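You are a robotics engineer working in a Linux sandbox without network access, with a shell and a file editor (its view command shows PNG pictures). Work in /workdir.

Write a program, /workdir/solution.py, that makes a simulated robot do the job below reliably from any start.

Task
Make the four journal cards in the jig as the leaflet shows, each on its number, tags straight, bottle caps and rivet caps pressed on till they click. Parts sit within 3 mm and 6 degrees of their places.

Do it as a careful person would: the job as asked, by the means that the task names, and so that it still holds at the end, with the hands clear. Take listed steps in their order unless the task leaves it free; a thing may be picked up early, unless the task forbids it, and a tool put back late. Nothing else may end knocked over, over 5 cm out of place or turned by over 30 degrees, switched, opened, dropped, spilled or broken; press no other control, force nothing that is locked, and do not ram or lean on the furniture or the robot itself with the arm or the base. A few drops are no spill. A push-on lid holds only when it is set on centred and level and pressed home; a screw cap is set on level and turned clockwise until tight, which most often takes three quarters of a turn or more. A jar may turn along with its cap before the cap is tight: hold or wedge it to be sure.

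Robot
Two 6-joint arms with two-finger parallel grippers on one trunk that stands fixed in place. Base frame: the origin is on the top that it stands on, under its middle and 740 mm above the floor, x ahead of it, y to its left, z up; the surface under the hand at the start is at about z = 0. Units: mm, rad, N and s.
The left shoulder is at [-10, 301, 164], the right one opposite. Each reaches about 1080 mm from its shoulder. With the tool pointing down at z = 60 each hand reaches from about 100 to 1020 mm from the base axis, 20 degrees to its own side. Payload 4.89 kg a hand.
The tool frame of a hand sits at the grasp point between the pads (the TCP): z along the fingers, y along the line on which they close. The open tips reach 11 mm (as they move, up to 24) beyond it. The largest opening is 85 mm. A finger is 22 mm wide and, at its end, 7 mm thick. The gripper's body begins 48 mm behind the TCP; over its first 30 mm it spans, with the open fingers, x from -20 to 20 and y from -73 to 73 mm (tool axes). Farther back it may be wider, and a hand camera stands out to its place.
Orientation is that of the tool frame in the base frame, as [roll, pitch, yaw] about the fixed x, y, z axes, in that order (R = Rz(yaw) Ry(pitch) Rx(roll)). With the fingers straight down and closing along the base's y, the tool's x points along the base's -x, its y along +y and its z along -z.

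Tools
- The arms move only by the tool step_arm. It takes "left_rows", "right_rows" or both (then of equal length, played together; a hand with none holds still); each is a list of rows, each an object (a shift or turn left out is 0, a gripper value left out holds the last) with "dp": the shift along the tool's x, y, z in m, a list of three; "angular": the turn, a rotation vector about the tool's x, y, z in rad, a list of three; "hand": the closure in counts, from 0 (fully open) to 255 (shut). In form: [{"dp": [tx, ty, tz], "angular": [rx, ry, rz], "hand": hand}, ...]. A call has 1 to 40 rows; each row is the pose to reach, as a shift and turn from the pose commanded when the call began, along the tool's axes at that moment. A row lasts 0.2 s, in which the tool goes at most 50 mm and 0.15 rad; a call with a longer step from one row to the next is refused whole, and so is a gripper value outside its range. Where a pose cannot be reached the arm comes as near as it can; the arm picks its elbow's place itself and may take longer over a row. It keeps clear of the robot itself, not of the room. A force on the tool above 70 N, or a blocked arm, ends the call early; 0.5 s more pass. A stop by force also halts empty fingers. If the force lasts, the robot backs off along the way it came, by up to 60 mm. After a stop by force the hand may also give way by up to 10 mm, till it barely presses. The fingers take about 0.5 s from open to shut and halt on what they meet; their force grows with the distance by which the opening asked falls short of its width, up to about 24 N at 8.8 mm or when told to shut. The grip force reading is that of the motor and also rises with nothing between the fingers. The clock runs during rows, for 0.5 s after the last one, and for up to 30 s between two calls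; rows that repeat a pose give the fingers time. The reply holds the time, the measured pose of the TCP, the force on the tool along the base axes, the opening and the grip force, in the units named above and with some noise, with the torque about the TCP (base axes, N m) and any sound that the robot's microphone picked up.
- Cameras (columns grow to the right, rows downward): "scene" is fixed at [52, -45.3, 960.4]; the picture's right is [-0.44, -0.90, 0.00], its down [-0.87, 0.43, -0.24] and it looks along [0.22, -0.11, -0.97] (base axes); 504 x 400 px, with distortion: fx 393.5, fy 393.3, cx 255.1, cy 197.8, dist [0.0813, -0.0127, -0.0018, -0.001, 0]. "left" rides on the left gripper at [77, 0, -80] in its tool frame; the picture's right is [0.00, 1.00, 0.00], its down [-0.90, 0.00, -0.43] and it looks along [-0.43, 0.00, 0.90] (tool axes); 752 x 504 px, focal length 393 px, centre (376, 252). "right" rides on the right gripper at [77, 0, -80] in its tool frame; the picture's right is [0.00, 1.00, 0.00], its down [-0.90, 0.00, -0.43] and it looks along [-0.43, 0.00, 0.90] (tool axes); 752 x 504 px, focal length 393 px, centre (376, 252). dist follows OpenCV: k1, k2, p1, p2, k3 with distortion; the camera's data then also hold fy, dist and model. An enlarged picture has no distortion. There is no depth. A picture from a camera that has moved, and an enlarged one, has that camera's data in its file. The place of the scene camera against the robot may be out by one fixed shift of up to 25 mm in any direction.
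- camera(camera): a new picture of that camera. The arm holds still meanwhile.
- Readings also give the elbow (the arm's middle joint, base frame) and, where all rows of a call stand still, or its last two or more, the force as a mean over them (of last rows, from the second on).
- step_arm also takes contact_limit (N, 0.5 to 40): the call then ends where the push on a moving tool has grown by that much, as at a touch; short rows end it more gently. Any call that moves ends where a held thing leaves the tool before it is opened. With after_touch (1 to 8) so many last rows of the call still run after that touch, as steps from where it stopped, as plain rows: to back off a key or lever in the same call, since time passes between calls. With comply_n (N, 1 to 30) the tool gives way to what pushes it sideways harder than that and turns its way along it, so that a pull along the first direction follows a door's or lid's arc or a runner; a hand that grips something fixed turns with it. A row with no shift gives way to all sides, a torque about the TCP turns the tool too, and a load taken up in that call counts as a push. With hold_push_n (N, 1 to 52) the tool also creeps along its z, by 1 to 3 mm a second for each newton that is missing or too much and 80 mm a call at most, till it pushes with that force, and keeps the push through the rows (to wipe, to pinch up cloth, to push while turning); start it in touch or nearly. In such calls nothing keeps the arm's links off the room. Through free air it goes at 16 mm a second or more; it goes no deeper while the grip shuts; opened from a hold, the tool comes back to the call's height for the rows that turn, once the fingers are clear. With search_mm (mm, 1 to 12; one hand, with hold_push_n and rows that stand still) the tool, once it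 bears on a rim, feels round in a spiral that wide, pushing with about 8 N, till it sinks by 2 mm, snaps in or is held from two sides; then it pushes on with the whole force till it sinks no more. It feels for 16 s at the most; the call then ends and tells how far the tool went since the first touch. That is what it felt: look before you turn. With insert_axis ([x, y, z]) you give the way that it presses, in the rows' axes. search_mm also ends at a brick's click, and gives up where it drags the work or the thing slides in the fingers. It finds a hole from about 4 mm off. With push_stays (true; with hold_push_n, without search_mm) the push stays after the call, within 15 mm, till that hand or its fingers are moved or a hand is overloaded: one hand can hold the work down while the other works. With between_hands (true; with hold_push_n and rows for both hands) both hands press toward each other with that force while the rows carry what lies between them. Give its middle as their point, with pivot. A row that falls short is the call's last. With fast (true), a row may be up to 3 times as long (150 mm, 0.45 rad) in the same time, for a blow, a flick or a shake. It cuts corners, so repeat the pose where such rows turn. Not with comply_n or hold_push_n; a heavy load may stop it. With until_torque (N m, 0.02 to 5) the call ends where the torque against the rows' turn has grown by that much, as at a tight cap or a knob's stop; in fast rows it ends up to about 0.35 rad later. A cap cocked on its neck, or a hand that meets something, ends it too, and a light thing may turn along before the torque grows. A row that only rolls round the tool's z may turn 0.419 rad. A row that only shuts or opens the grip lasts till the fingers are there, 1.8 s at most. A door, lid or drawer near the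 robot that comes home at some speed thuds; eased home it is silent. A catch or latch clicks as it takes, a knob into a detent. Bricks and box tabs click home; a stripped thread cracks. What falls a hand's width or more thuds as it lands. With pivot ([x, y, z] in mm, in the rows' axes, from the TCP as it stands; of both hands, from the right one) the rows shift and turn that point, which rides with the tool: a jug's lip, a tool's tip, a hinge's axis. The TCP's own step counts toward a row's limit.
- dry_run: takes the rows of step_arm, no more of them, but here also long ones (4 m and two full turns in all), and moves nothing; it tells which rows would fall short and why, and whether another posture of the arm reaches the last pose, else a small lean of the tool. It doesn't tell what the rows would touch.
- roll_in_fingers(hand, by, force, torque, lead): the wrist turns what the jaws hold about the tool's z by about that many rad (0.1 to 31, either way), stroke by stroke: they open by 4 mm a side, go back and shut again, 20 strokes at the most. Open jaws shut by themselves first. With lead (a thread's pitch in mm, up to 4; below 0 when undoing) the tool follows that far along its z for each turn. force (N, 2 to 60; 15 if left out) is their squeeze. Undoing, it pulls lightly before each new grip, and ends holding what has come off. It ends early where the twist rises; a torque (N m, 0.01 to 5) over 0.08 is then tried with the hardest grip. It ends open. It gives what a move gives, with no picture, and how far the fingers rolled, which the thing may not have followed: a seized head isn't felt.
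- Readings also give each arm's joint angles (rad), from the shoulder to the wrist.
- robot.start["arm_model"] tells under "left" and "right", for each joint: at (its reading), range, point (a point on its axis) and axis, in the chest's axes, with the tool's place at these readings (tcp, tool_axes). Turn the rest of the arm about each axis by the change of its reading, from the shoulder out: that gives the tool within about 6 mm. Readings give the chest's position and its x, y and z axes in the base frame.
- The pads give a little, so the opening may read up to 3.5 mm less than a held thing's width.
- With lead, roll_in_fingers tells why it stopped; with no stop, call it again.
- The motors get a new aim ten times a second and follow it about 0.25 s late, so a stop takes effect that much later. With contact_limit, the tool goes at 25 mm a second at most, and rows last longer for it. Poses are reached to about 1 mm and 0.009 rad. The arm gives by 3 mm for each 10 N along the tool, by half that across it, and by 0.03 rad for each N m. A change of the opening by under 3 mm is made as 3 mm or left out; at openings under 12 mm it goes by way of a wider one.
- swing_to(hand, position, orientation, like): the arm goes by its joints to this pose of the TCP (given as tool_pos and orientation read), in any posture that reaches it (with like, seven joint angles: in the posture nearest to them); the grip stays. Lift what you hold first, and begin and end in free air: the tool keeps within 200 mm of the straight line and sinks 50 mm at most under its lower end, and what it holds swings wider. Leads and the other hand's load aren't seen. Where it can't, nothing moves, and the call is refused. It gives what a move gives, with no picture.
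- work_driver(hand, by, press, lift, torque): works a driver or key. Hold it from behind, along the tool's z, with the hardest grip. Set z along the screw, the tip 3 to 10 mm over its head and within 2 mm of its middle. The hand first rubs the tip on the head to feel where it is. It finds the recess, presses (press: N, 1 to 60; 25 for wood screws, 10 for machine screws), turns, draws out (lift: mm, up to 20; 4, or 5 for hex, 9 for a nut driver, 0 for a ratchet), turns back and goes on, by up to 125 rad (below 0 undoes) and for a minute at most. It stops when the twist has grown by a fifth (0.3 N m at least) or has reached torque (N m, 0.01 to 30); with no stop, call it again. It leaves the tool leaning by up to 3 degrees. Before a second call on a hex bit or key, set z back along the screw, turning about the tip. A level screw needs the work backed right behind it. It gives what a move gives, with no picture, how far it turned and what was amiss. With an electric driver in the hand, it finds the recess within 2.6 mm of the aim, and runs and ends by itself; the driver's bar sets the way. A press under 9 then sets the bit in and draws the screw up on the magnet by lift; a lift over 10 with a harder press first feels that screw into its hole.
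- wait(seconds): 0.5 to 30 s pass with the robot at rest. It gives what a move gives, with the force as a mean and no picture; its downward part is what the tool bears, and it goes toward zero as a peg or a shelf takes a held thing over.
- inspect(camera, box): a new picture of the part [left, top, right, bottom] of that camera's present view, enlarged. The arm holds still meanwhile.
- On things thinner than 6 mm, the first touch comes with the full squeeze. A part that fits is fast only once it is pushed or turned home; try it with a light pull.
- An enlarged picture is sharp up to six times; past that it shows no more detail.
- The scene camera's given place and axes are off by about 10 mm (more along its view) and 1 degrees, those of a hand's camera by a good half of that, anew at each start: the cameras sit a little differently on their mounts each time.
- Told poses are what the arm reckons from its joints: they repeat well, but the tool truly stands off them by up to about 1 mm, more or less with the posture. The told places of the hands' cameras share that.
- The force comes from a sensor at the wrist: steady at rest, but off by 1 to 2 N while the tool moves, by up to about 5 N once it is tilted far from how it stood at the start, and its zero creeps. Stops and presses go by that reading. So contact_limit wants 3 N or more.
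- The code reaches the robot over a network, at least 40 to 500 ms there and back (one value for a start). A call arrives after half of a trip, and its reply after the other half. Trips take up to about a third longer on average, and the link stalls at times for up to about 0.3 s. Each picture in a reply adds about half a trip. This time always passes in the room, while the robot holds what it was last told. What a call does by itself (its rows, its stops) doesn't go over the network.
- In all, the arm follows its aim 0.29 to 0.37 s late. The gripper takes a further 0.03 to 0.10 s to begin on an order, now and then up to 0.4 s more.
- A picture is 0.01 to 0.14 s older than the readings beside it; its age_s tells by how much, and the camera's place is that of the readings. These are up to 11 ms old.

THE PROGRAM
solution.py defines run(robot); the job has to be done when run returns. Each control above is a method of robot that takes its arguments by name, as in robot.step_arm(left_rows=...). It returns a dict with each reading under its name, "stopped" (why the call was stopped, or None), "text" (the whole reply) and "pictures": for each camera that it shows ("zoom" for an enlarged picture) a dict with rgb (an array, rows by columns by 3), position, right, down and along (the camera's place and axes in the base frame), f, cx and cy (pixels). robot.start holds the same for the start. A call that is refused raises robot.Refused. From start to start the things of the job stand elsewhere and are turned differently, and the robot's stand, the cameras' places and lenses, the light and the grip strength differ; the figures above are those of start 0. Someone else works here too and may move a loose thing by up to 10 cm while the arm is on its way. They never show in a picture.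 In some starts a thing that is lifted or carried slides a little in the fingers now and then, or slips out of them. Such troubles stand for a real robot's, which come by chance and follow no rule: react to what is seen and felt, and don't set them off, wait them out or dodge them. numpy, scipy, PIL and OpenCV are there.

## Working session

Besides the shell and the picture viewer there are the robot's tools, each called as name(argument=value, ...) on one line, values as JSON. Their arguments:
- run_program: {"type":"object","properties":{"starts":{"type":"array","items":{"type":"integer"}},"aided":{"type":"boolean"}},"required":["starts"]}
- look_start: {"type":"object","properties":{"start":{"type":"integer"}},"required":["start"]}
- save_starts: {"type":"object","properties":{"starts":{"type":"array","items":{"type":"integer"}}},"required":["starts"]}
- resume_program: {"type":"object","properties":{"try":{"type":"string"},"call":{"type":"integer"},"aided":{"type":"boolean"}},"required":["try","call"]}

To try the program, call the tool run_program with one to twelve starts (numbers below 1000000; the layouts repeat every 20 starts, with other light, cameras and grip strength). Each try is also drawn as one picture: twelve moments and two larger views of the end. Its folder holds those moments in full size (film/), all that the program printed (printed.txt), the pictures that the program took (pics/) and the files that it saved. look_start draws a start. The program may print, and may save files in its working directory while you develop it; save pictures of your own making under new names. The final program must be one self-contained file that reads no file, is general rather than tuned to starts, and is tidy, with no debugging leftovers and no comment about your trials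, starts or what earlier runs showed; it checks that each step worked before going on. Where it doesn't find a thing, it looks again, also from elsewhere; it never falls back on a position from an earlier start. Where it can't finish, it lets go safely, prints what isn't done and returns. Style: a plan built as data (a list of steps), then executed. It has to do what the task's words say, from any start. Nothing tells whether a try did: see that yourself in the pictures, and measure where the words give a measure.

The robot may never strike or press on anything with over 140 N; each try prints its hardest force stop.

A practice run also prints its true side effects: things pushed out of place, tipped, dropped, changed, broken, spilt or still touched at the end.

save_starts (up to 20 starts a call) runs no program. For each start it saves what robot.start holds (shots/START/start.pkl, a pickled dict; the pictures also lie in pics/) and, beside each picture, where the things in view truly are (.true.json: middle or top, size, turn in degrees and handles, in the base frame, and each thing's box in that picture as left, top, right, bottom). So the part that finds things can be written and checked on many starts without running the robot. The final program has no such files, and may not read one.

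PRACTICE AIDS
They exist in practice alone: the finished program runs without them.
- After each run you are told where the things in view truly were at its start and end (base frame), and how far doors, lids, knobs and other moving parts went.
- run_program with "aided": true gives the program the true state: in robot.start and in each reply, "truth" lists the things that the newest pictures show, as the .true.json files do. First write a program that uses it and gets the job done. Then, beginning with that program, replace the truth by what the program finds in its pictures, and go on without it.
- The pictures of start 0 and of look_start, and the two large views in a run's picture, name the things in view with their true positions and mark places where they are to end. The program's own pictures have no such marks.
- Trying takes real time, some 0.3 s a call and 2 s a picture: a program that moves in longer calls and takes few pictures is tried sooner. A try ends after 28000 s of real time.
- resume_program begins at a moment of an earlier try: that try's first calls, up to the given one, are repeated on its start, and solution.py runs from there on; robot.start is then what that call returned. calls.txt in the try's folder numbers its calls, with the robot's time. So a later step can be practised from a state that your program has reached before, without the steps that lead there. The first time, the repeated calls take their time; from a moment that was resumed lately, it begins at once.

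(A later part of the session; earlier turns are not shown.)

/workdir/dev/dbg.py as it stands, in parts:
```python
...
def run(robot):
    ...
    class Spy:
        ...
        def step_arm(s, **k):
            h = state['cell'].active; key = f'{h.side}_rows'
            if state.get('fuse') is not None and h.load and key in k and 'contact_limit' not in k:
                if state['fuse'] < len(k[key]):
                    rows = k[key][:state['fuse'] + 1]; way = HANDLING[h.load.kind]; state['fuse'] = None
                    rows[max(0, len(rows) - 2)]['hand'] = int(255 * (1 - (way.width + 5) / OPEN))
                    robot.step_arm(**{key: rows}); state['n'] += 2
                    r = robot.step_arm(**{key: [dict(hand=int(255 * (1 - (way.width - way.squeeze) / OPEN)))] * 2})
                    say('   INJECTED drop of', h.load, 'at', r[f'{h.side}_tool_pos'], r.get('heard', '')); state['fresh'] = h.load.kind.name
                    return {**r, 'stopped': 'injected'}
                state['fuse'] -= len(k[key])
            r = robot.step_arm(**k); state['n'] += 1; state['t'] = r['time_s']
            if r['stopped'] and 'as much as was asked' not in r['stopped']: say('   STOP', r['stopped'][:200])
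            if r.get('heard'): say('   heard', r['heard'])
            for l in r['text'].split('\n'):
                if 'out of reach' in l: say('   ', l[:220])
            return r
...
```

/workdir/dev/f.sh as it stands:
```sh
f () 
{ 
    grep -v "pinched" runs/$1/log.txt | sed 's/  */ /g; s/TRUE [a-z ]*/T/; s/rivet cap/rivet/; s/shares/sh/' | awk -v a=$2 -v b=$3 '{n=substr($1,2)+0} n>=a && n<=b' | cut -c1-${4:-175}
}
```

```bash
cd /workdir && for k in 0 1 5 8 9 11 14 17; do echo "--- $k"; grep -E "INJECTED|LANDED|FAILED|left the tool" runs/033_start$k/log.txt | sed 's/  */ /g; s/INJECTED drop of/DROP/; s/LANDED/L/; s/; the commanded.*//; s/STOP stopped in row//' | cut -c1-105 | head -34; done
```

```text
--- 0
[148 277s] DROP daisy yellow at [381.4, -85.3, 55.3] 
[153 290s] L yellow daisy [381.0, -85.0, 25.0] yaw -91.0 tilt 0 [23.0, 26.0]
[198 359s] DROP daisy orange at [289.1, -85.4, 68.2] 
[202 369s] L orange daisy [289.0, -84.0, 25.0] yaw -89.0 tilt 0 [23.0, 26.0]
[239 427s] DROP bottle cap at [366.0, -217.4, 99.2] 
[295 523s] DROP bottle cap at [327.4, -323.0, 90.2] 
[298 529s] L navy bottle cap [332.0, -358.0, 13.0] yaw -90.0 tilt 0 [9.0, 17.0]
[363 638s] DROP bottle cap at [290.5, -234.2, 103.3] 
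[424 828s] == FAILED card 9 a card cannot be found
[424 828s] == FAILED bottle cap on card 9 the card under it is missing
[481 914s] == FAILED tag on card 9 the card under it is missing
[575 1087s] == FAILED rivet cap on card 9 the card under it is missing
[663 1297s] == FAILED card 9 a card cannot be found
[663 1297s] == FAILED tag on card 9 the card under it is missing
--- 1
[74 158s] DROP card 8 at [382.4, -62.0, 98.7] 
[77 166s] L number eight card [382.0, -42.0, 29.0] yaw -89.0 tilt 4 [20.0, 38.0]
[118 239s] DROP card 5 at [381.5, -214.9, 69.6] 
[122 249s] L number five card [381.0, -214.0, 26.0] yaw -90.0 tilt 0 [20.0, 31.0]
[173 334s] DROP daisy yellow at [340.7, -226.4, 95.8] 
[176 342s] L yellow daisy [297.0, -296.0, 9.0] yaw 52.0 tilt 156 [-3.0, 21.0]
[176 342s] L pink daisy [316.0, -330.0, 19.0] yaw -95.0 tilt 0 [17.0, 20.0]
[302 536s] DROP bottle cap at [381.4, -214.6, 89.9] 
[376 666s] DROP bottle cap at [298.0, -185.5, 95.6] 
[379 676s] L navy bottle cap [170.0, -252.0, 4.0] yaw 75.0 tilt 180 [0.0, 8.0]
[435 788s] == FAILED bottle cap on card 9 a bottle cap cannot be found
[448 806s] DROP tag at [367.2, -120.3, 82.4] 
[451 814s] L wish tag [367.0, -151.0, 26.0] yaw -87.0 tilt 8 [23.0, 29.0]
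[471 861s]  3 (right hand): the held thing left the tool
[534 1017s] DROP tag at [367.5, -272.9, 98.5] 
[537 1026s] L wish tag [366.0, -296.0, 12.0] yaw -91.0 tilt 5 [9.0, 15.0]
[577 1088s] DROP tag at [362.7, 78.1, 89.5] 
[580 1096s] L wish tag [395.0, 127.0, 11.0] yaw -81.0 tilt 0 [9.0, 12.0]
[768 1462s] DROP rivet cap at [261.8, -220.5, 87.6] 
--- 5
[70 164s] DROP card 8 at [381.5, -303.1, 81.1] 
[73 173s] L number eight card [382.0, -287.0, 28.0] yaw -90.0 tilt 4 [20.0, 36.0]
[138 295s] DROP card 3 at [289.4, -366.0, 109.2] 
[141 306s] L number three card [295.0, -336.0, 30.0] yaw -90.0 tilt 5 [20.0, 39.0]
[426 1118s] == FAILED card 3 the card 3 is not where it was
[440 1144s] DROP card 9 at [290.5, -412.5, 82.7] 
[443 1155s] L number nine card [334.0, -415.0, 30.0] yaw -90.0 tilt 0 [25.0, 36.0]
[577 1496s] == FAILED daisy on card 3 the card under it is missing
[650 1624s] == FAILED bottle cap on card 3 the card under it is missing
[665 1645s] DROP bottle cap at [285.4, -361.3, 106.1] 
[668 1659s] L navy bottle cap [336.0, -395.0, 16.0] yaw -87.0 tilt 180 [12.0, 20.0]
[787 1924s] == FAILED tag on card 3 the card under it is missing
[969 2795s] == FAILED rivet cap on card 3 the card under it is missing
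[988 2830s] DROP rivet cap at [294.9, -550.6, 93.6] 
[991 2838s] L brass rivet cap [251.0, -602.0, 14.0] yaw 6.0 tilt 180 [9.0, 19.0]
[1400 4032s] == FAILED card 3 it could not be brought into a good hold
[1400 4032s] == FAILED tag on card 3 the card under it is missing
--- 8
[92 218s] DROP card 5 at [324.0, -228.7, 90.4] 
[95 228s] L number five card [292.0, -189.0, 24.0] yaw -92.0 tilt 4 [16.0, 33.0]
[205 445s] DROP daisy white at [382.2, -493.3, 67.7] 
[209 457s] L white daisy [381.0, -495.0, 25.0] yaw -91.0 tilt 0 [23.0, 26.0]
[228 501s] DROP daisy orange at [238.2, -584.8, 92.9] 
[231 510s] L orange daisy [208.0, -618.0, 9.0] yaw -80.0 tilt 26 [-2.0, 21.0]
[267 583s] DROP daisy pink at [332.1, -614.3, 87.0] 
[270 590s] L pink daisy [312.0, -655.0, 17.0] yaw -106.0 tilt 22 [6.0, 29.0]
[307 660s] DROP bottle cap at [354.0, -432.3, 102.2] 
[377 795s] DROP bottle cap at [265.6, -445.2, 115.9] 
[380 809s] L navy bottle cap [280.0, -475.0, 30.0] yaw -92.0 tilt 6 [24.0, 36.0]
[425 908s] DROP bottle cap at [290.2, -496.3, 81.7] 
[428 917s] L navy bottle cap [332.0, -517.0, 16.0] yaw -92.0 tilt 0 [12.0, 20.0]
[601 1261s] DROP tag at [374.6, -390.8, 100.8] 
[604 1272s] L wish tag [387.0, -335.0, 10.0] yaw -82.0 tilt 27 [0.0, 21.0]
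[645 1370s] DROP rivet cap at [366.3, -416.5, 70.0] 
[681 1460s] DROP rivet cap at [428.4, -591.1, 87.8] 
[771 1660s] DROP rivet cap at [424.8, -658.5, 83.6] 
[774 1667s] L brass rivet cap [439.0, -663.0, 5.0] yaw -106.0 tilt 0 [0.0, 10.0]
--- 9
[73 157s] DROP card 8 at [380.6, -304.0, 43.6] 
[78 170s] L number eight card [381.0, -305.0, 26.0] yaw -90.0 tilt 0 [20.0, 31.0]
[91 192s]  5 (right hand): the held thing left the tool
[133 271s] DROP card 3 at [289.2, -365.1, 108.7] 
[136 282s] L number three card [298.0, -350.0, 30.0] yaw -90.0 tilt 0 [25.0, 36.0]
[422 1392s] == FAILED card 3 the card 3 is not where it was
[437 1429s] DROP card 9 at [325.9, -315.6, 82.0] 
[440 1439s] L number three card [289.0, -340.0, 30.0] yaw -85.0 tilt 0 [25.0, 36.0]
[440 1439s] L number nine card [307.0, -366.0, 33.0] yaw -91.0 tilt 0 [28.0, 39.0]
[668 1924s]  12 (left hand): the held thing left the tool
[725 2095s] == FAILED card 9 a card cannot be found
[738 2115s] DROP daisy yellow at [381.6, -285.0, 81.9] 
[741 2124s] L yellow daisy [391.0, -309.0, 25.0] yaw -89.0 tilt 0 [23.0, 26.0]
[827 2306s] DROP daisy white at [377.0, -394.0, 53.6] 
[834 2321s] L white daisy [387.0, -394.0, 33.0] yaw -91.0 tilt 27 [23.0, 43.0]
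[2215 5390s] == FAILED daisy on card 5 the daisy white does not go down into its place
[2215 5390s] == FAILED daisy on card 3 the card under it is missing
[2215 5390s] == FAILED daisy on card 9 the card under it is missing
[2240 5446s] == FAILED bottle cap on card 5 the daisy under it is missing
[2240 5446s] == FAILED bottle cap on card 3 the card under it is missing
[2240 5446s] == FAILED bottle cap on card 9 the card under it is missing
[2257 5470s] DROP tag at [366.1, -321.1, 55.7] 
[2262 5483s] L wish tag [365.0, -328.0, 25.0] yaw -92.0 tilt 0 [23.0, 26.0]
[2284 5514s] DROP tag at [367.3, -492.7, 106.9] 
[2287 5526s] L wish tag [345.0, -511.0, 2.0] yaw -78.0 tilt 0 [0.0, 3.0]
[3229 7484s]  15 (right hand): the held thing left the tool
[3415 7860s] == FAILED tag on card 5 the tag does not go down into its place
[3415 7860s] == FAILED tag on card 3 the card under it is missing
[3415 7860s] == FAILED tag on card 9 the card under it is missing
[3430 7905s] DROP rivet cap at [483.6, -405.1, 84.4] 
[3464 7970s] == FAILED rivet cap on card 5 the tag under it is missing
[3464 7970s] == FAILED rivet cap on card 3 the card under it is missing
[3464 7970s] == FAILED rivet cap on card 9 the card under it is missing
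[4718 10658s] == FAILED tag on card 5 the tag does not go down into its place
--- 11
[70 159s] DROP card 8 at [378.4, -224.8, 90.9] 
[73 167s] L number eight card [366.0, -173.0, 22.0] yaw -89.0 tilt 10 [9.0, 35.0]
[285 900s] == FAILED card 8 the card 8 is not where it was
[335 997s] DROP card 3 at [289.6, -404.2, 43.8] 
[339 1010s] L number three card [290.0, -404.0, 26.0] yaw -90.0 tilt 0 [20.0, 31.0]
[396 1139s] == FAILED daisy on card 8 the card under it is missing
[412 1159s] DROP daisy white at [381.9, -494.8, 54.3] 
[417 1172s] L white daisy [381.0, -495.0, 25.0] yaw -89.0 tilt 0 [23.0, 26.0]
[435 1205s] DROP daisy orange at [361.2, -389.7, 98.3] 
[438 1213s] L orange daisy [356.0, -449.0, 26.0] yaw -46.0 tilt 0 [25.0, 28.0]
[493 1312s] == FAILED bottle cap on card 8 the card under it is missing
[575 1456s] == FAILED tag on card 8 the card under it is missing
[842 2171s] == FAILED tag on card 3 the fingers met something on their way to the tag
[994 2451s] == FAILED tag on card 9 the fingers met something on their way to the tag
[994 2451s] == FAILED rivet cap on card 8 the card under it is missing
[1024 2502s] == FAILED rivet cap on card 3 the tag under it is missing
[1024 2502s] == FAILED rivet cap on card 9 the tag under it is missing
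[1219 2891s] == FAILED tag on card 8 the fingers met something on their way to the tag
[1411 3424s] == FAILED tag on card 3 the fingers met something on their way to the tag
[1585 3798s] == FAILED tag on card 9 the fingers met something on their way to the tag
--- 14
[121 255s] DROP card 3 at [289.0, -404.5, 45.6] 
[125 268s] L number three card [289.0, -404.0, 26.0] yaw -90.0 tilt 0 [20.0, 31.0]
[161 335s] DROP daisy yellow at [383.0, -384.5, 82.0] 
[164 344s] L yellow daisy [396.0, -430.0, 25.0] yaw -93.0 tilt 2 [23.0, 28.0]
[220 536s] == FAILED card 8 a card cannot be found
[220 536s] == FAILED daisy on card 8 the card under it is missing
[231 552s] DROP daisy white at [398.2, -555.5, 106.7] 
[234 560s] L white daisy [446.0, -610.0, 11.0] yaw -22.0 tilt 0 [9.0, 12.0]
[290 653s] == FAILED bottle cap on card 8 the card under it is missing
[304 673s] DROP bottle cap at [318.8, -495.5, 107.1] 
[349 758s] DROP bottle cap at [291.6, -407.9, 89.5] 
[352 765s] L navy bottle cap [286.0, -463.0, 23.0] yaw 34.0 tilt 138 [6.0, 40.0]
[451 989s] DROP bottle cap at [288.4, -494.5, 80.9] 
[491 1082s] == FAILED tag on card 8 the card under it is missing
[526 1136s] DROP tag at [274.3, -431.3, 70.3] 
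[530 1149s] L wish tag [275.0, -438.0, 25.0] yaw -90.0 tilt 3 [23.0, 28.0]
[864 2383s]  14 (left hand): the held thing left the tool
[1018 2953s] == FAILED card 3 neither hand can get at the card 3
[1018 2953s] == FAILED tag on card 3 the left arm did not get to its pose (out of reach)
[1051 3049s] == FAILED rivet cap on card 8 the card under it is missing
[1081 3107s] == FAILED rivet cap on card 3 the card under it is missing
[1167 3332s] == FAILED card 8 a card cannot be found
[1167 3332s] == FAILED tag on card 8 the card under it is missing
[1255 3669s] == FAILED card 3 neither hand can get at the card 3
[1255 3669s] == FAILED tag on card 3 the card under it is missing
--- 17
[131 236s] DROP card 9 at [311.5, -171.2, 98.5] 
[134 246s] L number nine card [311.0, -125.0, 32.0] yaw -90.0 tilt 12 [21.0, 43.0]
[188 406s] == FAILED card 9 a card cannot be found
[249 495s] DROP daisy orange at [289.4, -83.2, 53.9] 
[255 505s] L orange daisy [288.0, -84.0, 65.0] yaw -90.0 tilt 19 [57.0, 73.0]
[333 707s] == FAILED card 3 a card cannot be found
[333 707s] == FAILED daisy on card 3 the card under it is missing
[333 707s] == FAILED daisy on card 9 the card under it is missing
[349 733s] DROP bottle cap at [412.7, -231.1, 97.9] 
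[444 920s] DROP bottle cap at [417.0, -328.3, 97.2] 
[475 988s] == FAILED bottle cap on card 3 the card under it is missing
[475 988s] == FAILED bottle cap on card 9 the card under it is missing
[509 1040s] DROP tag at [365.8, -231.0, 55.4] 
[514 1053s] L wish tag [364.0, -237.0, 25.0] yaw -99.0 tilt 0 [23.0, 26.0]
[531 1079s] == FAILED tag on card 3 the card under it is missing
[531 1079s] == FAILED tag on card 9 the card under it is missing
[600 1199s] == FAILED rivet cap on card 3 the card under it is missing
[600 1199s] == FAILED rivet cap on card 9 the card under it is missing
[670 1378s] == FAILED card 3 a card cannot be found
[670 1378s] == FAILED tag on card 3 the card under it is missing
[714 1471s] DROP tag at [301.1, -123.8, 103.8] 
[717 1480s] L wish tag [340.0, -90.0, 14.0] yaw -102.0 tilt 180 [12.0, 15.0]
```

```bash
cd /workdir && . dev/f.sh; f 033_start0 363 424 200 | grep -v "seated" | head -24; echo; f 033_start11 70 130 200 | head -30
```

```text
[363 638s] INJECTED drop of bottle cap at [290.5, -234.2, 103.3] 
[363 638s] !! TROUBLE Dropped the bottle cap is not in the fingers | gap 24.5 at [ 290.5 -234.2 103.3]
[363 638s] !! TROUBLE Dropped the bottle cap is not in the fingers | gap 24.5 at [ 290.5 -234.2 103.3]
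[363 638s] !! TROUBLE Dropped the bottle cap is not in the fingers | gap 24.5 at [ 290.5 -234.2 103.3]
[363 638s] !! TROUBLE Dropped the bottle cap is not in the fingers | gap 24.5 at [ 290.5 -234.2 103.3]
[364 642s] == card 9 review
[368 653s] locate False card 9 [ 290.39 -214.92 20. ] yaw -89.9 tilt 0.0 was [ 290.39 -214.92 20. ] sh [0.88, 0.88, 0.88] 161 shots [107, 108] T[290.0, -214.0, 26.0] yaw -90.0 tilt 0
[368 653s] !! TROUBLE Trouble the card 9 is not where it was | gap 85.1 at [ 323.1 -214.9 168. ]
[424 828s] !! TROUBLE Missing a card cannot be found | gap 84.8 at [614.2 68.4 330.5]
[424 828s] == FAILED card 9 a card cannot be found
[424 828s] == FAILED bottle cap on card 9 the card under it is missing
[424 828s] == tag on card 8 
[424 828s] choose right cost -0.4 lean 0 cam up yaw -83 depth -2.6 direct [362.61 53.1 17. ] cpu 0.1

[70 159s] INJECTED drop of card 8 at [378.4, -224.8, 90.9] 
[70 159s] !! TROUBLE Dropped the card 8 is not in the fingers | gap 52.0 at [ 378.4 -224.8 90.9]
[70 159s] !! TROUBLE Dropped the card 8 is not in the fingers | gap 52.0 at [ 378.4 -224.8 90.9]
[70 159s] !! TROUBLE Dropped the card 8 is not in the fingers | gap 52.0 at [ 378.4 -224.8 90.9]
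[70 159s] !! TROUBLE Dropped the card 8 is not in the fingers | gap 52.0 at [ 378.4 -224.8 90.9]
[73 167s] LANDED number eight card [366.0, -173.0, 22.0] yaw -89.0 tilt 10 [9.0, 35.0]
[75 176s] search found card 8 [ 366.22 -171.98 17. ] yaw -87.4 tilt 0.0 T[366.0, -173.0, 22.0] yaw -89.0 tilt 10 shot 29
[79 182s] locate True card 8 [ 365.49 -173.72 16.88] yaw -88.7 tilt 10.1 was [ 366.22 -171.98 17. ] sh [1.0, 1.0, 1.0] 46 shots [30, 31] T[366.0, -173.0, 22.0] yaw -89.0 tilt 10
[79 182s] choose right cost 2.0 lean 20 cam up yaw 166 depth 7.0 HAUL [60. 0. 0.] [ 365.49 -173.72 16.88] cpu 7.5
[83 199s] locate True card 8 [ 365.85 -174.65 13.22] yaw -88.7 tilt 0.0 was [ 365.49 -173.72 16.88] sh [0.87, 0.81, 0.79] 10 shots [32, 33] T[366.0, -173.0, 22.0] yaw -89.0 tilt 10
[83 199s] choose right cost 13.1 lean 0 cam up yaw -179 depth 7.4 HAUL [30. 0. 0.] [ 365.85 -174.65 13.22] cpu 8.2
[87 213s] locate True card 8 [ 365.83 -173.7 16.8 ] yaw -88.7 tilt 10.0 was [ 365.85 -174.65 13.22] sh [1.0, 1.0, 1.0] 46 shots [34, 35] T[366.0, -173.0, 22.0] yaw -89.0 tilt 10
[87 213s] choose right cost 2.2 lean 20 cam up yaw 164 depth 7.0 HAUL [60. 0. 0.] [ 365.83 -173.7 16.8 ] cpu 7.4
[91 229s] locate True card 8 [ 366.1 -174.68 13.54] yaw -88.7 tilt 0.0 was [ 365.83 -173.7 16.8 ] sh [0.87, 0.82, 0.79] 10 shots [36, 37] T[366.0, -173.0, 22.0] yaw -89.0 tilt 10
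[91 229s] !! TROUBLE Trouble the card 8 looks different each time | gap 0.0 at [ 375.2 -176. 82. ]
[91 229s] choose right cost 6.1 lean 0 cam up yaw -127 depth 7.4 HAUL [-15. 25.98 0. ] [ 366.1 -174.68 13.54] cpu 8.2
[95 243s] locate True card 8 [ 365.78 -173.43 17.22] yaw -88.7 tilt 10.0 was [ 366.1 -174.68 13.54] sh [1.0, 1.0, 1.0] 46 shots [38, 39] T[366.0, -173.0, 22.0] yaw -89.0 tilt 10
[95 243s] choose right cost 1.5 lean 19 cam up yaw 162 depth 7.1 HAUL [60. 0. 0.] [ 365.78 -173.43 17.22] cpu 8.3
[99 262s] locate True card 8 [ 366.07 -174.75 13.7 ] yaw -88.7 tilt 0.0 was [ 365.78 -173.43 17.22] sh [0.86, 0.81, 0.78] 10 shots [40, 41] T[366.0, -173.0, 22.0] yaw -89.0 tilt 10
[99 262s] choose right cost 5.7 lean 0 cam up yaw -127 depth 7.4 HAUL [-15. 25.98 0. ] [ 366.07 -174.75 13.7 ] cpu 8.7
[103 277s] locate True card 8 [ 365.8 -173.6 17.13] yaw -88.7 tilt 10.1 was [ 366.07 -174.75 13.7 ] sh [1.0, 1.0, 1.0] 46 shots [42, 43] T[366.0, -173.0, 22.0] yaw -89.0 tilt 10
[103 277s] !! TROUBLE Trouble the card 8 looks different each time | gap 0.0 at [ 366.9 -175.5 82.1]
[103 277s] choose right cost 1.5 lean 18 cam down yaw -20 depth 7.1 HAUL [60. 0. 0.] [ 365.8 -173.6 17.13] cpu 8.5
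[107 298s] locate True card 8 [ 366.08 -173.47 17.13] yaw -88.8 tilt 9.9 was [ 365.8 -173.6 17.13] sh [0.95, 0.95, 0.95] 43 shots [44, 45] T[366.0, -173.0, 22.0] yaw -89.0 tilt 10
[113 312s] feel 4 True settled [0.09 0.07 0.25] 5 end [0.19 0.07 6.54] z 46.0 F [-0.3 -0.2 0.6]
[117 322s] dragged [60. 0. 0.] to [ 421.97 -172.3 17.13]
[121 327s] locate False card 8 [ 421.97 -172.3 17.13] yaw -88.8 tilt 9.9 was [ 421.97 -172.3 17.13] sh [0.54, 0.51, 0.48] 98 shots [46, 47] T[375.0, -172.0, 22.0] yaw -89.0 tilt 10
[121 327s] !! TROUBLE Trouble the card 8 is not where it was | gap 85.1 at [ 449.7 -188.8 165.2]
[123 349s] search found card 8 [ 374.63 -172.86 17. ] yaw -88.9 tilt 10.3 T[375.0, -172.0, 22.0] yaw -89.0 tilt 10 shot 48
[127 364s] locate True card 8 [ 374.76 -172.95 17.19] yaw -88.8 tilt 9.9 was [ 374.63 -172.86 17. ] sh [0.87, 0.87, 0.87] 46 shots [49, 50] T[375.0, -172.0, 22.0] yaw -89.0 tilt 10
```

```bash
cd /workdir && . dev/f.sh; f 033_start11 127 300 170 | grep -E "dragged|STOP|feel|pinch|search|heard" | head -24; f 033_start11 575 700 190 | grep -v seated | head -24; grep -n "70 N\|force" runs/033_start11/log.txt runs/033_start14/log.txt | cut -c1-250 | head
```

```text
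[133 390s] feel 4 True settled [-0.31 -0.29 0.47] 1 end [-0.21 -0.39 6.2 ] z 45.1 F [-0.3 0.1 1.4]
[136 396s] dragged [-22.98 19.28 0. ] to [ 351.47 -153.91 17.08]
[143 422s] search found card 8 [ 372.49 -170.59 17. ] yaw -89.1 tilt 9.5 T[373.0, -169.0, 22.0] yaw -89.0 tilt 10 shot 55
[157 464s] feel 4 True settled [-0.28 -0.05 0.04] 5 end [-0.28 -0.15 7. ] z 46.0 F [-0.7 -0.4 1. ]
[161 473s] dragged [60. 0. 0.] to [ 427.47 -169.67 16.6 ]
[169 508s] search found card 8 [ 381.65 -172.78 9. ] yaw -88.4 tilt 0.0 T[380.0, -169.0, 22.0] yaw -89.0 tilt 10 shot 63
[179 539s] feel 4 True settled [-0.19 0.26 0.74] 1 end [0.11 0.16 6.73] z 45.8 F [-0.5 -0.5 1.2]
[183 547s] dragged [30. 0. 0.] to [ 408.47 -169.44 16.74]
[189 579s] search found card 8 [ 378.29 -173.42 9. ] yaw -89.1 tilt 0.0 T[382.0, -169.0, 22.0] yaw -88.0 tilt 10 shot 70
[201 614s] feel 4 True settled [0.13 0.16 0.19] 3 end [ 0.83 -0.64 6.94] z 45.9 F [-0.6 -0.2 0.7]
[204 621s] dragged [30. 0. 0.] to [ 410.41 -169.51 16.62]
[210 652s] search found card 8 [ 380.19 -172.22 9. ] yaw -89.2 tilt 0.0 T[384.0, -169.0, 22.0] yaw -87.0 tilt 9 shot 77
[222 688s] feel 4 True settled [-0.16 -0.33 -0.41] 3 end [-0.06 -0.33 6.82] z 45.9 F [-0.6 -0.3 1.8]
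[225 694s] dragged [30. 0. 0.] to [ 411.14 -170.34 16.64]
[231 725s] search found card 8 [ 382. -171.87 9. ] yaw -86.7 tilt 8.8 T[385.0, -169.0, 22.0] yaw -86.0 tilt 9 shot 84
[258 813s] feel 4 True settled [-0.65 -0.14 0.75] 5 end [-0.25 0.06 6.59] z 45.8 F [-0.3 -0.3 1.1]
[261 819s] dragged [30. 0. 0.] to [ 414.06 -169.83 16.63]
[267 847s] search found card 8 [ 389.29 -168.77 9. ] yaw -85.9 tilt 9.8 T[386.0, -169.0, 22.0] yaw -86.0 tilt 9 shot 97
[278 889s] feel 4 True settled [ 0.07 -0.43 -0.42] 2 end [ 0.47 -0.33 6.7 ] z 45.9 F [ 0. -0.2 1.5]
[281 895s] dragged [30. 0. 0.] to [ 413.86 -169.97 16.69]
[300 940s] feel 4 False settled [ 0.6 -0.22 0.02] 5 end [-0.2 0.18 -0.58] z 32.1 F [0.5 0.1 0. ]
[575 1456s] == tag on card 8 
[575 1456s] == FAILED tag on card 8 the card under it is missing
[575 1456s] == tag on card 5 
[575 1456s] choose right cost -0.3 lean 0 cam up yaw -88 depth -2.6 direct [ 425.97 -250.18 17. ] cpu 0.1
[579 1462s] locate True tag [ 436.73 -249.52 17. ] yaw -89.4 tilt 0.0 was [ 425.97 -250.18 17. ] sh [0.93, 0.93] 2 shots [171, 172] T[437.0, -250.0, 19.0] yaw -89.0 tilt 0
[579 1462s] choose right cost 2.2 lean 0 cam down yaw -144 depth 2.8 HAUL [-90. 0. 0.] [ 436.73 -249.52 17. ] cpu 11.7
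[583 1479s] locate True tag [ 436.44 -249.68 17. ] yaw -89.4 tilt 0.0 was [ 436.73 -249.52 17. ] sh [0.92, 0.92] 2 shots [173, 174] T[437.0, -250.0, 19.0] yaw -89.0 tilt 0
[587 1486s] feel 4 True settled [-0.04 -0.42 -0.43] 3 end [-0.14 -0.32 4.97] z 44.0 F [0.4 0.6 0.7]
[591 1497s] dragged [-90. 0. 0.] to [ 347.8 -249.6 17. ]
[595 1502s] locate False tag [ 347.8 -249.6 17. ] yaw -89.4 tilt 0.0 was [ 347.8 -249.6 17. ] sh [0.52, 0.52, 0.52] 102 shots [175, 176] T[417.0, -248.0, 15.0] yaw -90.0 tilt 31
[595 1502s] !! TROUBLE Trouble the tag is not where it was | gap 85.1 at [ 316. -250.1 164.7]
[599 1540s] search found tag [ 417.46 -248.89 9. ] yaw -89.8 tilt 0.0 T[417.0, -248.0, 15.0] yaw -90.0 tilt 31 shot 178
[603 1549s] locate True tag [ 417.36 -248.06 14.24] yaw -89.8 tilt 30.2 was [ 417.46 -248.89 9. ] sh [0.99, 0.99, 0.99] 46 shots [179, 180] T[417.0, -248.0, 15.0] yaw -90.0 tilt 31
[603 1549s] choose right cost 0.8 lean 7 cam up yaw -30 depth 2.5 HAUL [-15. 25.98 0. ] [ 417.36 -248.06 14.24] cpu 7.9
[607 1571s] locate True tag [ 417.94 -247.86 14.43] yaw -89.7 tilt 30.4 was [ 417.36 -248.06 14.24] sh [0.97, 0.97, 0.97] 38 shots [181, 182] T[417.0, -248.0, 15.0] yaw -90.0 tilt 31
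[610 1583s] feel 4 True settled [ 0.12 -0.34 0.11] 2 end [ 0.92 -0.14 12.45] z 44.1 F [0. 0.3 1.4]
[614 1590s] dragged [-15. 25.98 0. ] to [ 403.56 -222.3 14.43]
[614 1590s] choose right cost -0.3 lean 0 cam up yaw -88 depth -2.6 direct [ 475.76 -248.59 17. ] cpu 0.1
[618 1595s] locate True tag [ 477.47 -248.42 17. ] yaw -90.0 tilt 0.0 was [ 475.76 -248.59 17. ] sh [0.94, 0.94] 2 shots [183, 184] T[478.0, -249.0, 19.0] yaw -90.0 tilt 0
[620 1600s] feel 4 False settled [-0.07 0.02 0.71] 1 end [ 0.03 -0.18 0.61] z 39.2 F [0. 0.2 0.3]
[626 1609s] base card 5 [ 381.56 -514.63 20. ] yaw -90.0 tilt 0.0 moved [ 0.47 0.25 -0. ] share 0.97 shots [185, 186]
[626 1609s] gauge d_tool [-0.34 -0.22 -0. ] rot [ 0. -0. -0.05] sh [0.83, 0.84, 0.69] shot 186 carried [ 367.19 -537.67 60.8 ] yaw -90.0 tilt 0.0 T[367.0, -538.0, 63.0] yaw -90.0 tilt 1
[629 1615s] feel 4.5 True settled [-0.28 -0.33 -0. ] 2 end [ 0.02 -0.33 7.3 ] z 51.0 F [0.7 1.4 0.1]
[631 1617s] gauge d_tool [ 0.61 -0.08 0. ] rot [-0. 0. 0.] sh [0.85, 0.85, 0.86] shot 187 carried [ 366.47 -538.38 60.5 ] yaw -90.0 tilt 0.0 T[367.0, -539.0, 62.0] yaw -90.0 tilt 1
runs/033_start11/log.txt:573:[1274 3057s]    STOP stopped in row 8 (right hand): the force on the tool passed its limit at 70 N (the readings are from after the stop); the commanded pose is now the measured one
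runs/033_start14/log.txt:267:[646 1503s]    STOP stopped in row 2 (left hand): the force on the tool passed its limit at 70 N (the readings are from after the stop); the commanded pose is now the measured one
runs/033_start14/log.txt:292:[702 1732s]    STOP stopped in row 22 (right hand): the force on the tool passed its limit at 79 N (the readings are from after the stop); the commanded pose is now the measured one
```

View /workdir/runs/033_start11/film.png

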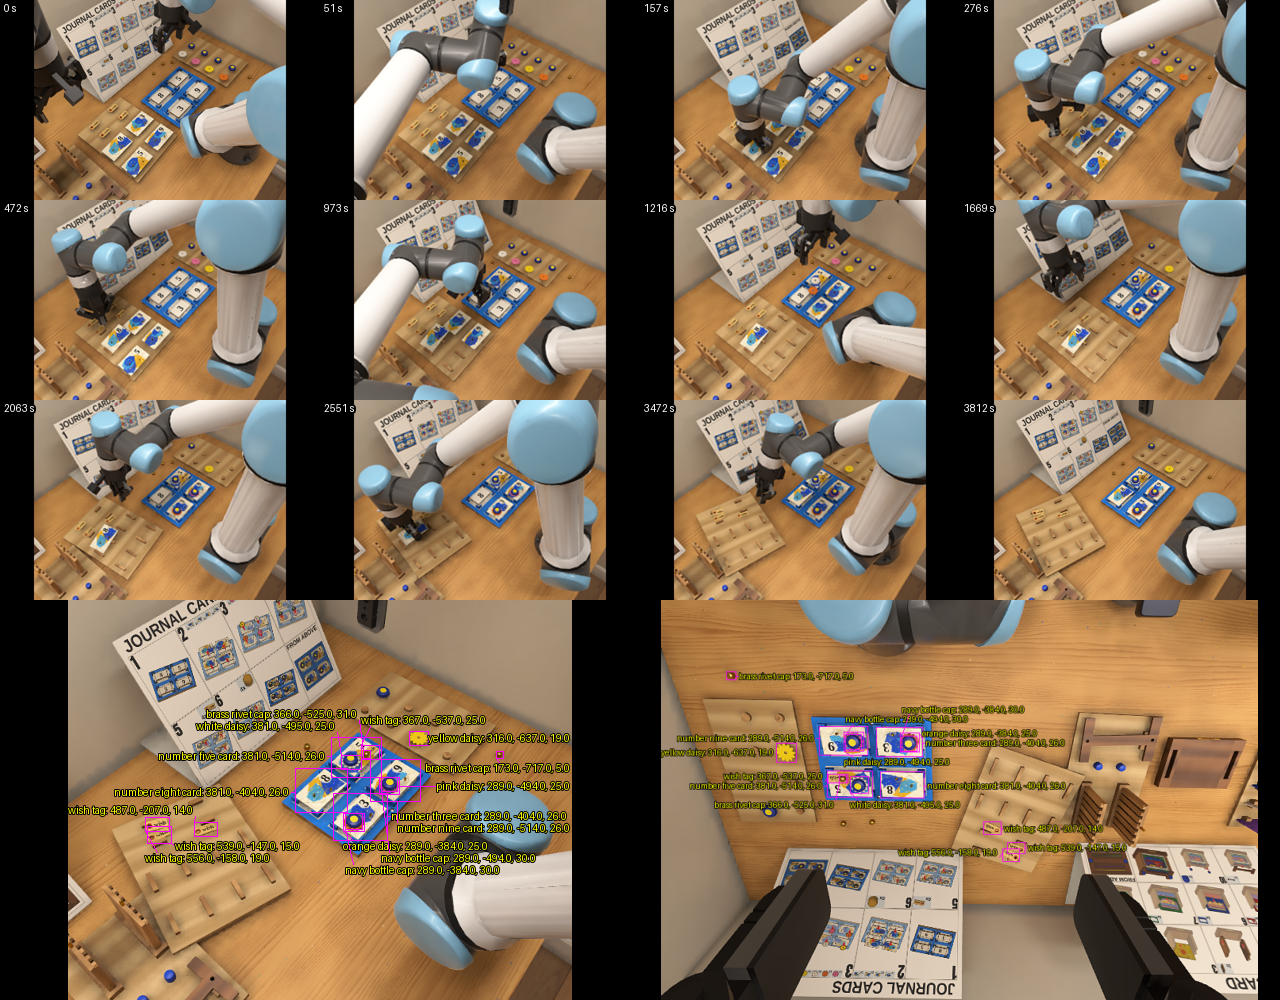

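```bash
cd /workdir && . dev/f.sh; f 033_start5 141 260 185 | grep -v "TROUBLE Dropped" | head -34; echo; f 033_start9 136 200 185 | grep -v "TROUBLE Dropped" | head -20
```

```text
[141 306s] LANDED number three card [295.0, -336.0, 30.0] yaw -90.0 tilt 5 [20.0, 39.0]
[141 306s] search found card 3 [ 294.38 -335.82 20. ] yaw -90.5 tilt 0.0 T[295.0, -336.0, 30.0] yaw -90.0 tilt 5 shot 44
[145 317s] locate True card 3 [ 294.57 -336.56 23.94] yaw -89.9 tilt 4.7 was [ 294.38 -335.82 20. ] sh [0.96, 0.96, 0.96] 44 shots [45, 46] T[295.0, -336.0, 30.0] yaw -90.0 tilt 5
[145 317s] choose left cost 6.9 lean 13 cam down yaw -26 depth 7.2 HAUL [-84.57 30.78 0. ] [ 294.57 -336.56 23.94] cpu 11.5
[149 338s] locate True card 3 [ 294.34 -336.61 24.2 ] yaw -89.9 tilt 4.6 was [ 294.57 -336.56 23.94] sh [0.95, 0.93, 0.93] 42 shots [47, 48] T[295.0, -336.0, 30.0] yaw -90.0 tilt 5
[151 348s] feel 4 True settled [-0.09 -0.18 1.11] 1 end [ 0.21 -0.38 5.97] z 53.0 F [-0.6 -0.5 1.3]
[154 358s] dragged [-84.57 30.78 0. ] to [ 204.06 -305.79 24.2 ]
[158 372s] locate False card 3 [ 204.06 -305.79 24.2 ] yaw -89.9 tilt 4.6 was [ 204.06 -305.79 24.2 ] sh [0.61, 0.57, 0.55] 109 shots [49, 50] T[288.0, -333.0, 29.0] yaw -88.0 tilt 4
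[158 372s] !! TROUBLE Trouble the card 3 is not where it was | gap 84.8 at [ 236.1 -305.8 172.5]
[170 434s] search found card 3 [ 288.63 -335.18 20. ] yaw -88.3 tilt 0.0 T[288.0, -333.0, 29.0] yaw -88.0 tilt 4 shot 55
[174 442s] locate True card 3 [ 287.83 -333.18 22.97] yaw -88.0 tilt 4.1 was [ 288.63 -335.18 20. ] sh [0.99, 0.99, 0.99] 45 shots [56, 57] T[288.0, -333.0, 29.0] yaw -88.0 tilt 4
[174 442s] choose left cost 8.9 lean 13 cam down yaw -23 depth 7.3 HAUL [-84.57 -30.78 0. ] [ 287.83 -333.18 22.97] cpu 8.5
[180 471s] locate True card 3 [ 287.89 -333.15 23.51] yaw -88.3 tilt 3.9 was [ 287.83 -333.18 22.97] sh [0.97, 0.97, 0.97] 45 shots [58, 59] T[288.0, -333.0, 29.0] yaw -88.0 tilt 4
[184 484s] feel 4 True settled [-0.12 -0.17 0.4 ] 3 end [-0.12 0.03 5.31] z 51.8 F [-0.4 -0.2 1.4]
[188 495s] dragged [-84.57 -30.78 0. ] to [ 199.57 -363.31 23.51]
[192 510s] locate True card 3 [ 215.2 -345.57 0.14] yaw -90.4 tilt 3.3 was [ 199.57 -363.31 23.51] sh [1.0, 1.0, 1.0] 134 shots [60, 61] T[216.0, -346.0, 6.0] yaw -90.0 tilt 0
[192 510s] choose left cost 1.0 lean 15 cam down yaw -3 depth 7.1 HAUL [-5.21 29.54 0. ] [ 215.2 -345.57 0.14] cpu 5.9
[196 537s] locate True card 3 [ 215.67 -345.82 0. ] yaw -90.5 tilt 0.0 was [ 215.2 -345.57 0.14] sh [0.99, 0.99] 2 shots [62, 63] T[216.0, -346.0, 6.0] yaw -90.0 tilt 0
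[199 543s] feel 4 True settled [-0.18 -0.03 -0.79] 2 end [ 0.42 -0.63 5.01] z 29.1 F [-1.2 -0.8 2. ]
[202 550s] dragged [-5.21 29.54 0. ] to [ 210.8 -317.75 0. ]
[206 559s] locate True card 3 [ 211.38 -323.35 0. ] yaw -90.6 tilt 0.0 was [ 210.8 -317.75 0. ] sh [0.96, 0.96] 2 shots [64, 65] T[212.0, -324.0, 6.0] yaw -90.0 tilt 0
[206 559s] choose left cost 0.8 lean 18 cam down yaw -9 depth 7.5 HAUL [-5.21 29.54 0. ] [ 211.38 -323.35 0. ] cpu 6.0
[210 574s] locate True card 3 [ 211.72 -323.81 0. ] yaw -90.6 tilt 0.0 was [ 211.38 -323.35 0. ] sh [0.98, 0.98] 2 shots [66, 67] T[212.0, -324.0, 6.0] yaw -90.0 tilt 0
[216 585s] feel 4 True settled [0.39 0.37 0.26] 5 end [ 0.39 -0.03 4.86] z 29.2 F [-1.2 0. 1.7]
[219 592s] dragged [-5.21 29.54 0. ] to [ 207.11 -294.84 0. ]
[225 604s] locate True card 3 [ 207.56 -300.52 -0. ] yaw -90.5 tilt 0.0 was [ 207.11 -294.84 0. ] sh [0.99, 0.99] 2 shots [68, 69] T[208.0, -301.0, 6.0] yaw -91.0 tilt 0
[225 604s] choose right cost 1.3 lean 30 cam up yaw 167 depth 8.9 HAUL [-22.98 19.28 0. ] [ 207.56 -300.52 -0. ] cpu 6.6
[229 616s] locate True card 3 [ 207.45 -300.67 -0. ] yaw -90.5 tilt 0.0 was [ 207.56 -300.52 -0. ] sh [0.98, 0.98] 2 shots [70, 71] T[208.0, -301.0, 6.0] yaw -91.0 tilt 0
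[232 622s] feel 4 True settled [ 0.19 -0.08 -0.11] 2 end [ 0.29 -0.08 3.69] z 28.7 F [-1.2 1.1 4.1]
[235 628s] dragged [-22.98 19.28 0. ] to [ 186.34 -281.85 -0. ]
[239 637s] locate True card 3 [ 187.39 -284.54 -0. ] yaw -90.4 tilt 0.0 was [ 186.34 -281.85 -0. ] sh [0.8, 0.8] 2 shots [72, 73] T[188.0, -285.0, 6.0] yaw -90.0 tilt 0
[239 637s] choose right cost 0.8 lean 32 cam up yaw 146 depth 9.1 HAUL [-15. 25.98 0. ] [ 187.39 -284.54 -0. ] cpu 6.3
[243 651s] locate True card 3 [ 187.52 -284.34 -0. ] yaw -90.4 tilt 0.0 was [ 187.39 -284.54 -0. ] sh [0.79, 0.79] 2 shots [74, 75] T[188.0, -285.0, 6.0] yaw -90.0 tilt 0
[249 661s] feel 4 True settled [-0.41 0.32 -0.13] 5 end [0.29 0.32 3.67] z 28.6 F [-0.8 1.2 4.5]

[136 282s] LANDED number three card [298.0, -350.0, 30.0] yaw -90.0 tilt 0 [25.0, 36.0]
[136 282s] search found card 3 [ 300.48 -349.25 12. ] yaw -90.0 tilt 0.0 T[298.0, -350.0, 30.0] yaw -90.0 tilt 0 shot 45
[140 292s] locate True card 3 [ 298.74 -350.02 25. ] yaw -89.9 tilt 0.0 was [ 300.48 -349.25 12. ] sh [0.73, 0.73, 0.38] 8 shots [46, 47] T[298.0, -350.0, 30.0] yaw -90.0 tilt 0
[140 292s] choose left cost 4.8 lean 10 cam up yaw 156 depth 7.0 HAUL [-28.19 10.26 0. ] [ 298.74 -350.02 25. ] cpu 13.9
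[144 315s] locate True card 3 [ 298.19 -350.12 25. ] yaw -89.9 tilt 0.0 was [ 298.74 -350.02 25. ] sh [0.85, 0.85] 2 shots [48, 49] T[298.0, -350.0, 30.0] yaw -90.0 tilt 0
[146 319s] feel 4 True settled [ 0.15 -0.15 1.02] 1 end [ 0.15 -0.35 4.32] z 52.6 F [-1.3 0.1 1.3]
[149 325s] dragged [-28.19 10.26 0. ] to [ 271.14 -339.97 25. ]
[153 334s] locate True card 3 [ 288.21 -346.36 24.33] yaw -90.0 tilt 5.8 was [ 271.14 -339.97 25. ] sh [0.98, 0.81, 0.81] 136 shots [50, 51] T[288.0, -346.0, 30.0] yaw -90.0 tilt 5
[153 334s] choose left cost 8.4 lean 9 cam down yaw -29 depth 7.2 HAUL [-84.57 30.78 0. ] [ 288.21 -346.36 24.33] cpu 8.4
[157 365s] locate True card 3 [ 288.86 -346.33 24.12] yaw -90.0 tilt 5.4 was [ 288.21 -346.36 24.33] sh [0.96, 0.96, 0.96] 43 shots [52, 53] T[288.0, -346.0, 30.0] yaw -90.0 tilt 5
[160 375s] feel 4 True settled [-0.41 0.16 -0.51] 2 end [-0.41 -0.24 6.27] z 52.5 F [-1.6 -0.4 0.6]
[163 386s] dragged [-84.57 30.78 0. ] to [ 199.64 -317.27 24.12]
[170 405s] locate False card 3 [ 199.64 -317.27 24.12] yaw -90.0 tilt 5.4 was [ 199.64 -317.27 24.12] sh [0.6, 0.6, 0.54] 108 shots [54, 55] T[288.0, -346.0, 30.0] yaw -90.0 tilt 5
[170 405s] !! TROUBLE Trouble the card 3 is not where it was | gap 85.1 at [ 227.1 -301.4 171.4]
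[180 460s] search found card 3 [ 287.13 -347.93 12. ] yaw -89.9 tilt 0.0 T[288.0, -346.0, 30.0] yaw -90.0 tilt 5 shot 60
[184 468s] locate True card 3 [ 287.39 -345.72 24.34] yaw -89.5 tilt 5.3 was [ 287.13 -347.93 12. ] sh [0.99, 0.99, 0.99] 43 shots [61, 62] T[288.0, -346.0, 30.0] yaw -90.0 tilt 5
[184 468s] choose left cost 7.1 lean 17 cam down yaw -29 depth 7.3 HAUL [-84.57 30.78 0. ] [ 287.39 -345.72 24.34] cpu 7.7
[191 496s] locate True card 3 [ 289.23 -345.96 24.1 ] yaw -89.7 tilt 5.5 was [ 287.39 -345.72 24.34] sh [0.93, 0.87, 0.87] 40 shots [63, 64] T[288.0, -346.0, 30.0] yaw -90.0 tilt 5
[197 510s] feel 4 True settled [-0.49 -0.26 0.74] 5 end [-0.49 -0.16 5.86] z 53.1 F [-1.2 -0.6 0.6]
[200 520s] dragged [-84.57 30.78 0. ] to [ 196.54 -314.12 24.1 ]
```

```bash
cd /workdir && . dev/f.sh; f 033_start9 827 900 200 | grep -v "TROUBLE Dropped" | head -24; echo;  f 033_start17 131 150 185 | grep -v "TROUBLE Dropped" | head; f 033_start17 245 280 185 | grep -v "TROUBLE Dropped" | head -16
```

```text
[827 2306s] INJECTED drop of daisy white at [377.0, -394.0, 53.6] 
[832 2317s] == card 5 review
[834 2321s] LANDED white daisy [387.0, -394.0, 33.0] yaw -91.0 tilt 27 [23.0, 43.0]
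[836 2324s] locate True card 5 [ 380.23 -413.9 20. ] yaw -89.7 tilt 0.0 was [ 380.59 -413.83 20. ] sh [0.65, 0.65, 0.64] 140 shots [261, 262] T[381.0, -415.0, 26.0] yaw -90.0 tilt 0
[836 2324s] seated True [-0.09 -1.35 0. ] yaw -0.0 tilt 0.0 share 0.22 shot 262 T[381.0, -415.0, 26.0] yaw -90.0 tilt 0
[838 2343s] search found daisy white [ 382.77 -399.09 23. ] yaw -90.6 tilt 27.6 T[387.0, -394.0, 33.0] yaw -91.0 tilt 27 shot 263
[842 2354s] locate True daisy white [ 385.73 -393.53 32.39] yaw -90.8 tilt 27.1 was [ 382.77 -399.09 23. ] sh [0.92, 0.9, 0.89] 136 shots [264, 265] T[387.0, -394.0, 33.0] yaw -91.0 tilt 27
[842 2354s] seated False [-0.34 5.6 9.39] yaw -1.0 tilt 27.1 share 0.36 shot 265 T[387.0, -394.0, 33.0] yaw -91.0 tilt 27
[842 2354s] choose right cost 1.4 lean 27 cam up yaw -164 depth -7.2 direct [ 385.73 -393.53 32.39] cpu 0.1
[846 2366s] locate True daisy white [ 385.84 -393.72 32.5 ] yaw -90.8 tilt 27.4 was [ 385.73 -393.53 32.39] sh [0.94, 0.94, 0.92] 49 shots [266, 267] T[387.0, -394.0, 33.0] yaw -91.0 tilt 27
[846 2366s] seated False [-0.15 5.7 9.5 ] yaw -1.1 tilt 27.4 share 0.87 shot 267 T[387.0, -394.0, 33.0] yaw -91.0 tilt 27
[852 2377s] feel 4 False settled [ 0.21 -0.49 -0.37] 5 end [-0.03 0.02 -0.15] z 50.3 F [1.4 0.2 1.4]
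[858 2386s] base card 5 [ 381.47 -414.37 20. ] yaw -89.7 tilt 0.0 moved [ 1.24 -0.48 0. ] share 0.53 shots [268, 269]
[858 2386s] gauge d_tool [-1.05 -0.38 0.01] rot [-2.43 -1.56 -1.54] sh [0.71, 0.86, 0.86] shot 269 carried [ 380.91 -393.53 60.68] yaw -28.2 tilt 2.8 T[381.0, -394.0, 62.0] yaw -29.0 tilt 2
[862 2392s] feel 4.5 True settled [ 0.28 -0.06 0.58] 3 end [ 0.08 0.74 12.98] z 55.8 F [ 2.3 -0.5 3.6]
[865 2395s] gauge d_tool [ 0.14 -0.16 -1.83] rot [-5.15 5.09 0.94] sh [0.42, 0.56, 0.9] shot 270 carried [ 381.65 -394.85 62.5 ] yaw -31.1 tilt 7.7 T[382.0, -395.0, 64.0] yaw -31.0 tilt 8
[871 2403s] feel 4.5 True settled [ 0.26 -0.06 0.7 ] 5 end [-0.64 -0.06 13.1 ] z 54.1 F [2.3 0.8 3.7]
[874 2406s] gauge d_tool [-0.8 -0.01 0.01] rot [0. 0. 0.3] sh [0.85, 0.91, 0.91] shot 271 carried [ 381.33 -393.82 62.5 ] yaw -30.0 tilt 7.5 T[381.0, -394.0, 64.0] yaw -30.0 tilt 9
[876 2410s] feel 4.5 True settled [ 0.35 -0.04 1.2 ] 1 end [ 0.75 -0.04 13.5 ] z 54.5 F [ 1.7 -0.5 2.2]
[878 2412s] gauge d_tool [ 0.06 0.01 -0. ] rot [0. 0. 0.08] sh [0.84, 0.89, 0.9] shot 272 carried [ 381.4 -394.68 63.3 ] yaw -30.1 tilt 7.5 T[381.0, -395.0, 65.0] yaw -30.0 tilt 9
[884 2420s] feel 4.5 True settled [-0.28 0.1 0. ] 5 end [-0.88 0.4 12.6 ] z 53.6 F [ 2.2 -0.8 2.7]
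[886 2422s] gauge d_tool [ 0.23 -0.05 -0. ] rot [-0. -0. -0.1] sh [0.84, 0.91, 0.9] shot 273 carried [ 378.74 -394.6 62.3 ] yaw -29.6 tilt 7.6 T[379.0, -395.0, 64.0] yaw -30.0 tilt 9
[892 2431s] feel 4.5 True settled [ 0.37 0.58 -0.2 ] 5 end [ 0.47 0.48 12.4 ] z 53.4 F [ 1.5 -0.2 2.3]
[894 2433s] gauge d_tool [-0.23 -0.15 0. ] rot [0. 0. 0.18] sh [0.89, 0.9, 0.89] shot 274 carried [ 382.45 -393.38 61.91] yaw -29.7 tilt 7.2 T[382.0, -394.0, 63.0] yaw -30.0 tilt 8

[131 236s] INJECTED drop of card 9 at [311.5, -171.2, 98.5] 
[134 246s] LANDED number nine card [311.0, -125.0, 32.0] yaw -90.0 tilt 12 [21.0, 43.0]
[246 494s] base card 3 [ 288.69 -103.97 20. ] yaw -90.2 tilt 0.0 moved [-0.59 0.22 0. ] share 0.69 shots [81, 82]
[246 494s] gauge d_tool [-0.26 -0.85 -0. ] rot [-0. 0. -0.03] sh [0.88, 0.87, 0.89] shot 82 carried [288.47 -84.15 61.5 ] yaw -90.2 tilt 0.0 T[289.0, -84.0, 63.0] yaw -90.0 tilt 1
[249 495s] INJECTED drop of daisy orange at [289.4, -83.2, 53.9] 
[253 504s] feel 4.5 True settled [ 0.12 0.52 -0.3 ] 6 end [ 0.12 0.42 12. ] z 53.7 F [ 0.6 -0.2 0.7]
[255 505s] LANDED orange daisy [288.0, -84.0, 65.0] yaw -90.0 tilt 19 [57.0, 73.0]
[255 505s] gauge d_tool [ 0.12 -0.59 -0. ] rot [-0. 0. -0.05] sh [0.4, 0.43, 0.41] shot 83 carried [287.47 -83.38 61.7 ] yaw -90.2 tilt 0.1 T[288.0, -84.0, 65.0] yaw -90.0 tilt 19
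[257 508s] feel 4.5 True settled [-0.18 0.39 0.3 ] 1 end [ 0.02 0.29 11.9 ] z 53.6 F [ 0.2 -0.8 1.2]
[259 510s] gauge d_tool [-0.33 -0.07 0. ] rot [ 0. -0. 0.29] sh [0.4, 0.43, 0.48] shot 84 carried [288.48 -83.97 61.3 ] yaw -90.5 tilt 0.0 T[289.0, -85.0, 65.0] yaw -90.0 tilt 19
[263 516s] feel 4.5 True settled [-0.07 -0.3 0.1 ] 3 end [ 0.53 -0.4 11.3 ] z 53.0 F [0.4 0.1 0. ]
[265 518s] gauge d_tool [-0.06 0.04 0. ] rot [ 0. 0. -0.07] sh [0.4, 0.44, 0.44] shot 85 carried [289.82 -84.11 61.9 ] yaw -89.9 tilt 0.1 T[290.0, -85.0, 65.0] yaw -90.0 tilt 19
[273 529s] == card 3 review
[277 534s] locate False card 3 [ 288.69 -103.97 20. ] yaw -90.2 tilt 0.0 was [ 288.69 -103.97 20. ] sh [0.7, 0.7, 0.7] 147 shots [86, 87] T[289.0, -104.0, 26.0] yaw -90.0 tilt 0
[277 534s] !! TROUBLE Trouble the card 3 is not where it was | gap 85.2 at [ 320.9 -103.2 168.2]
```

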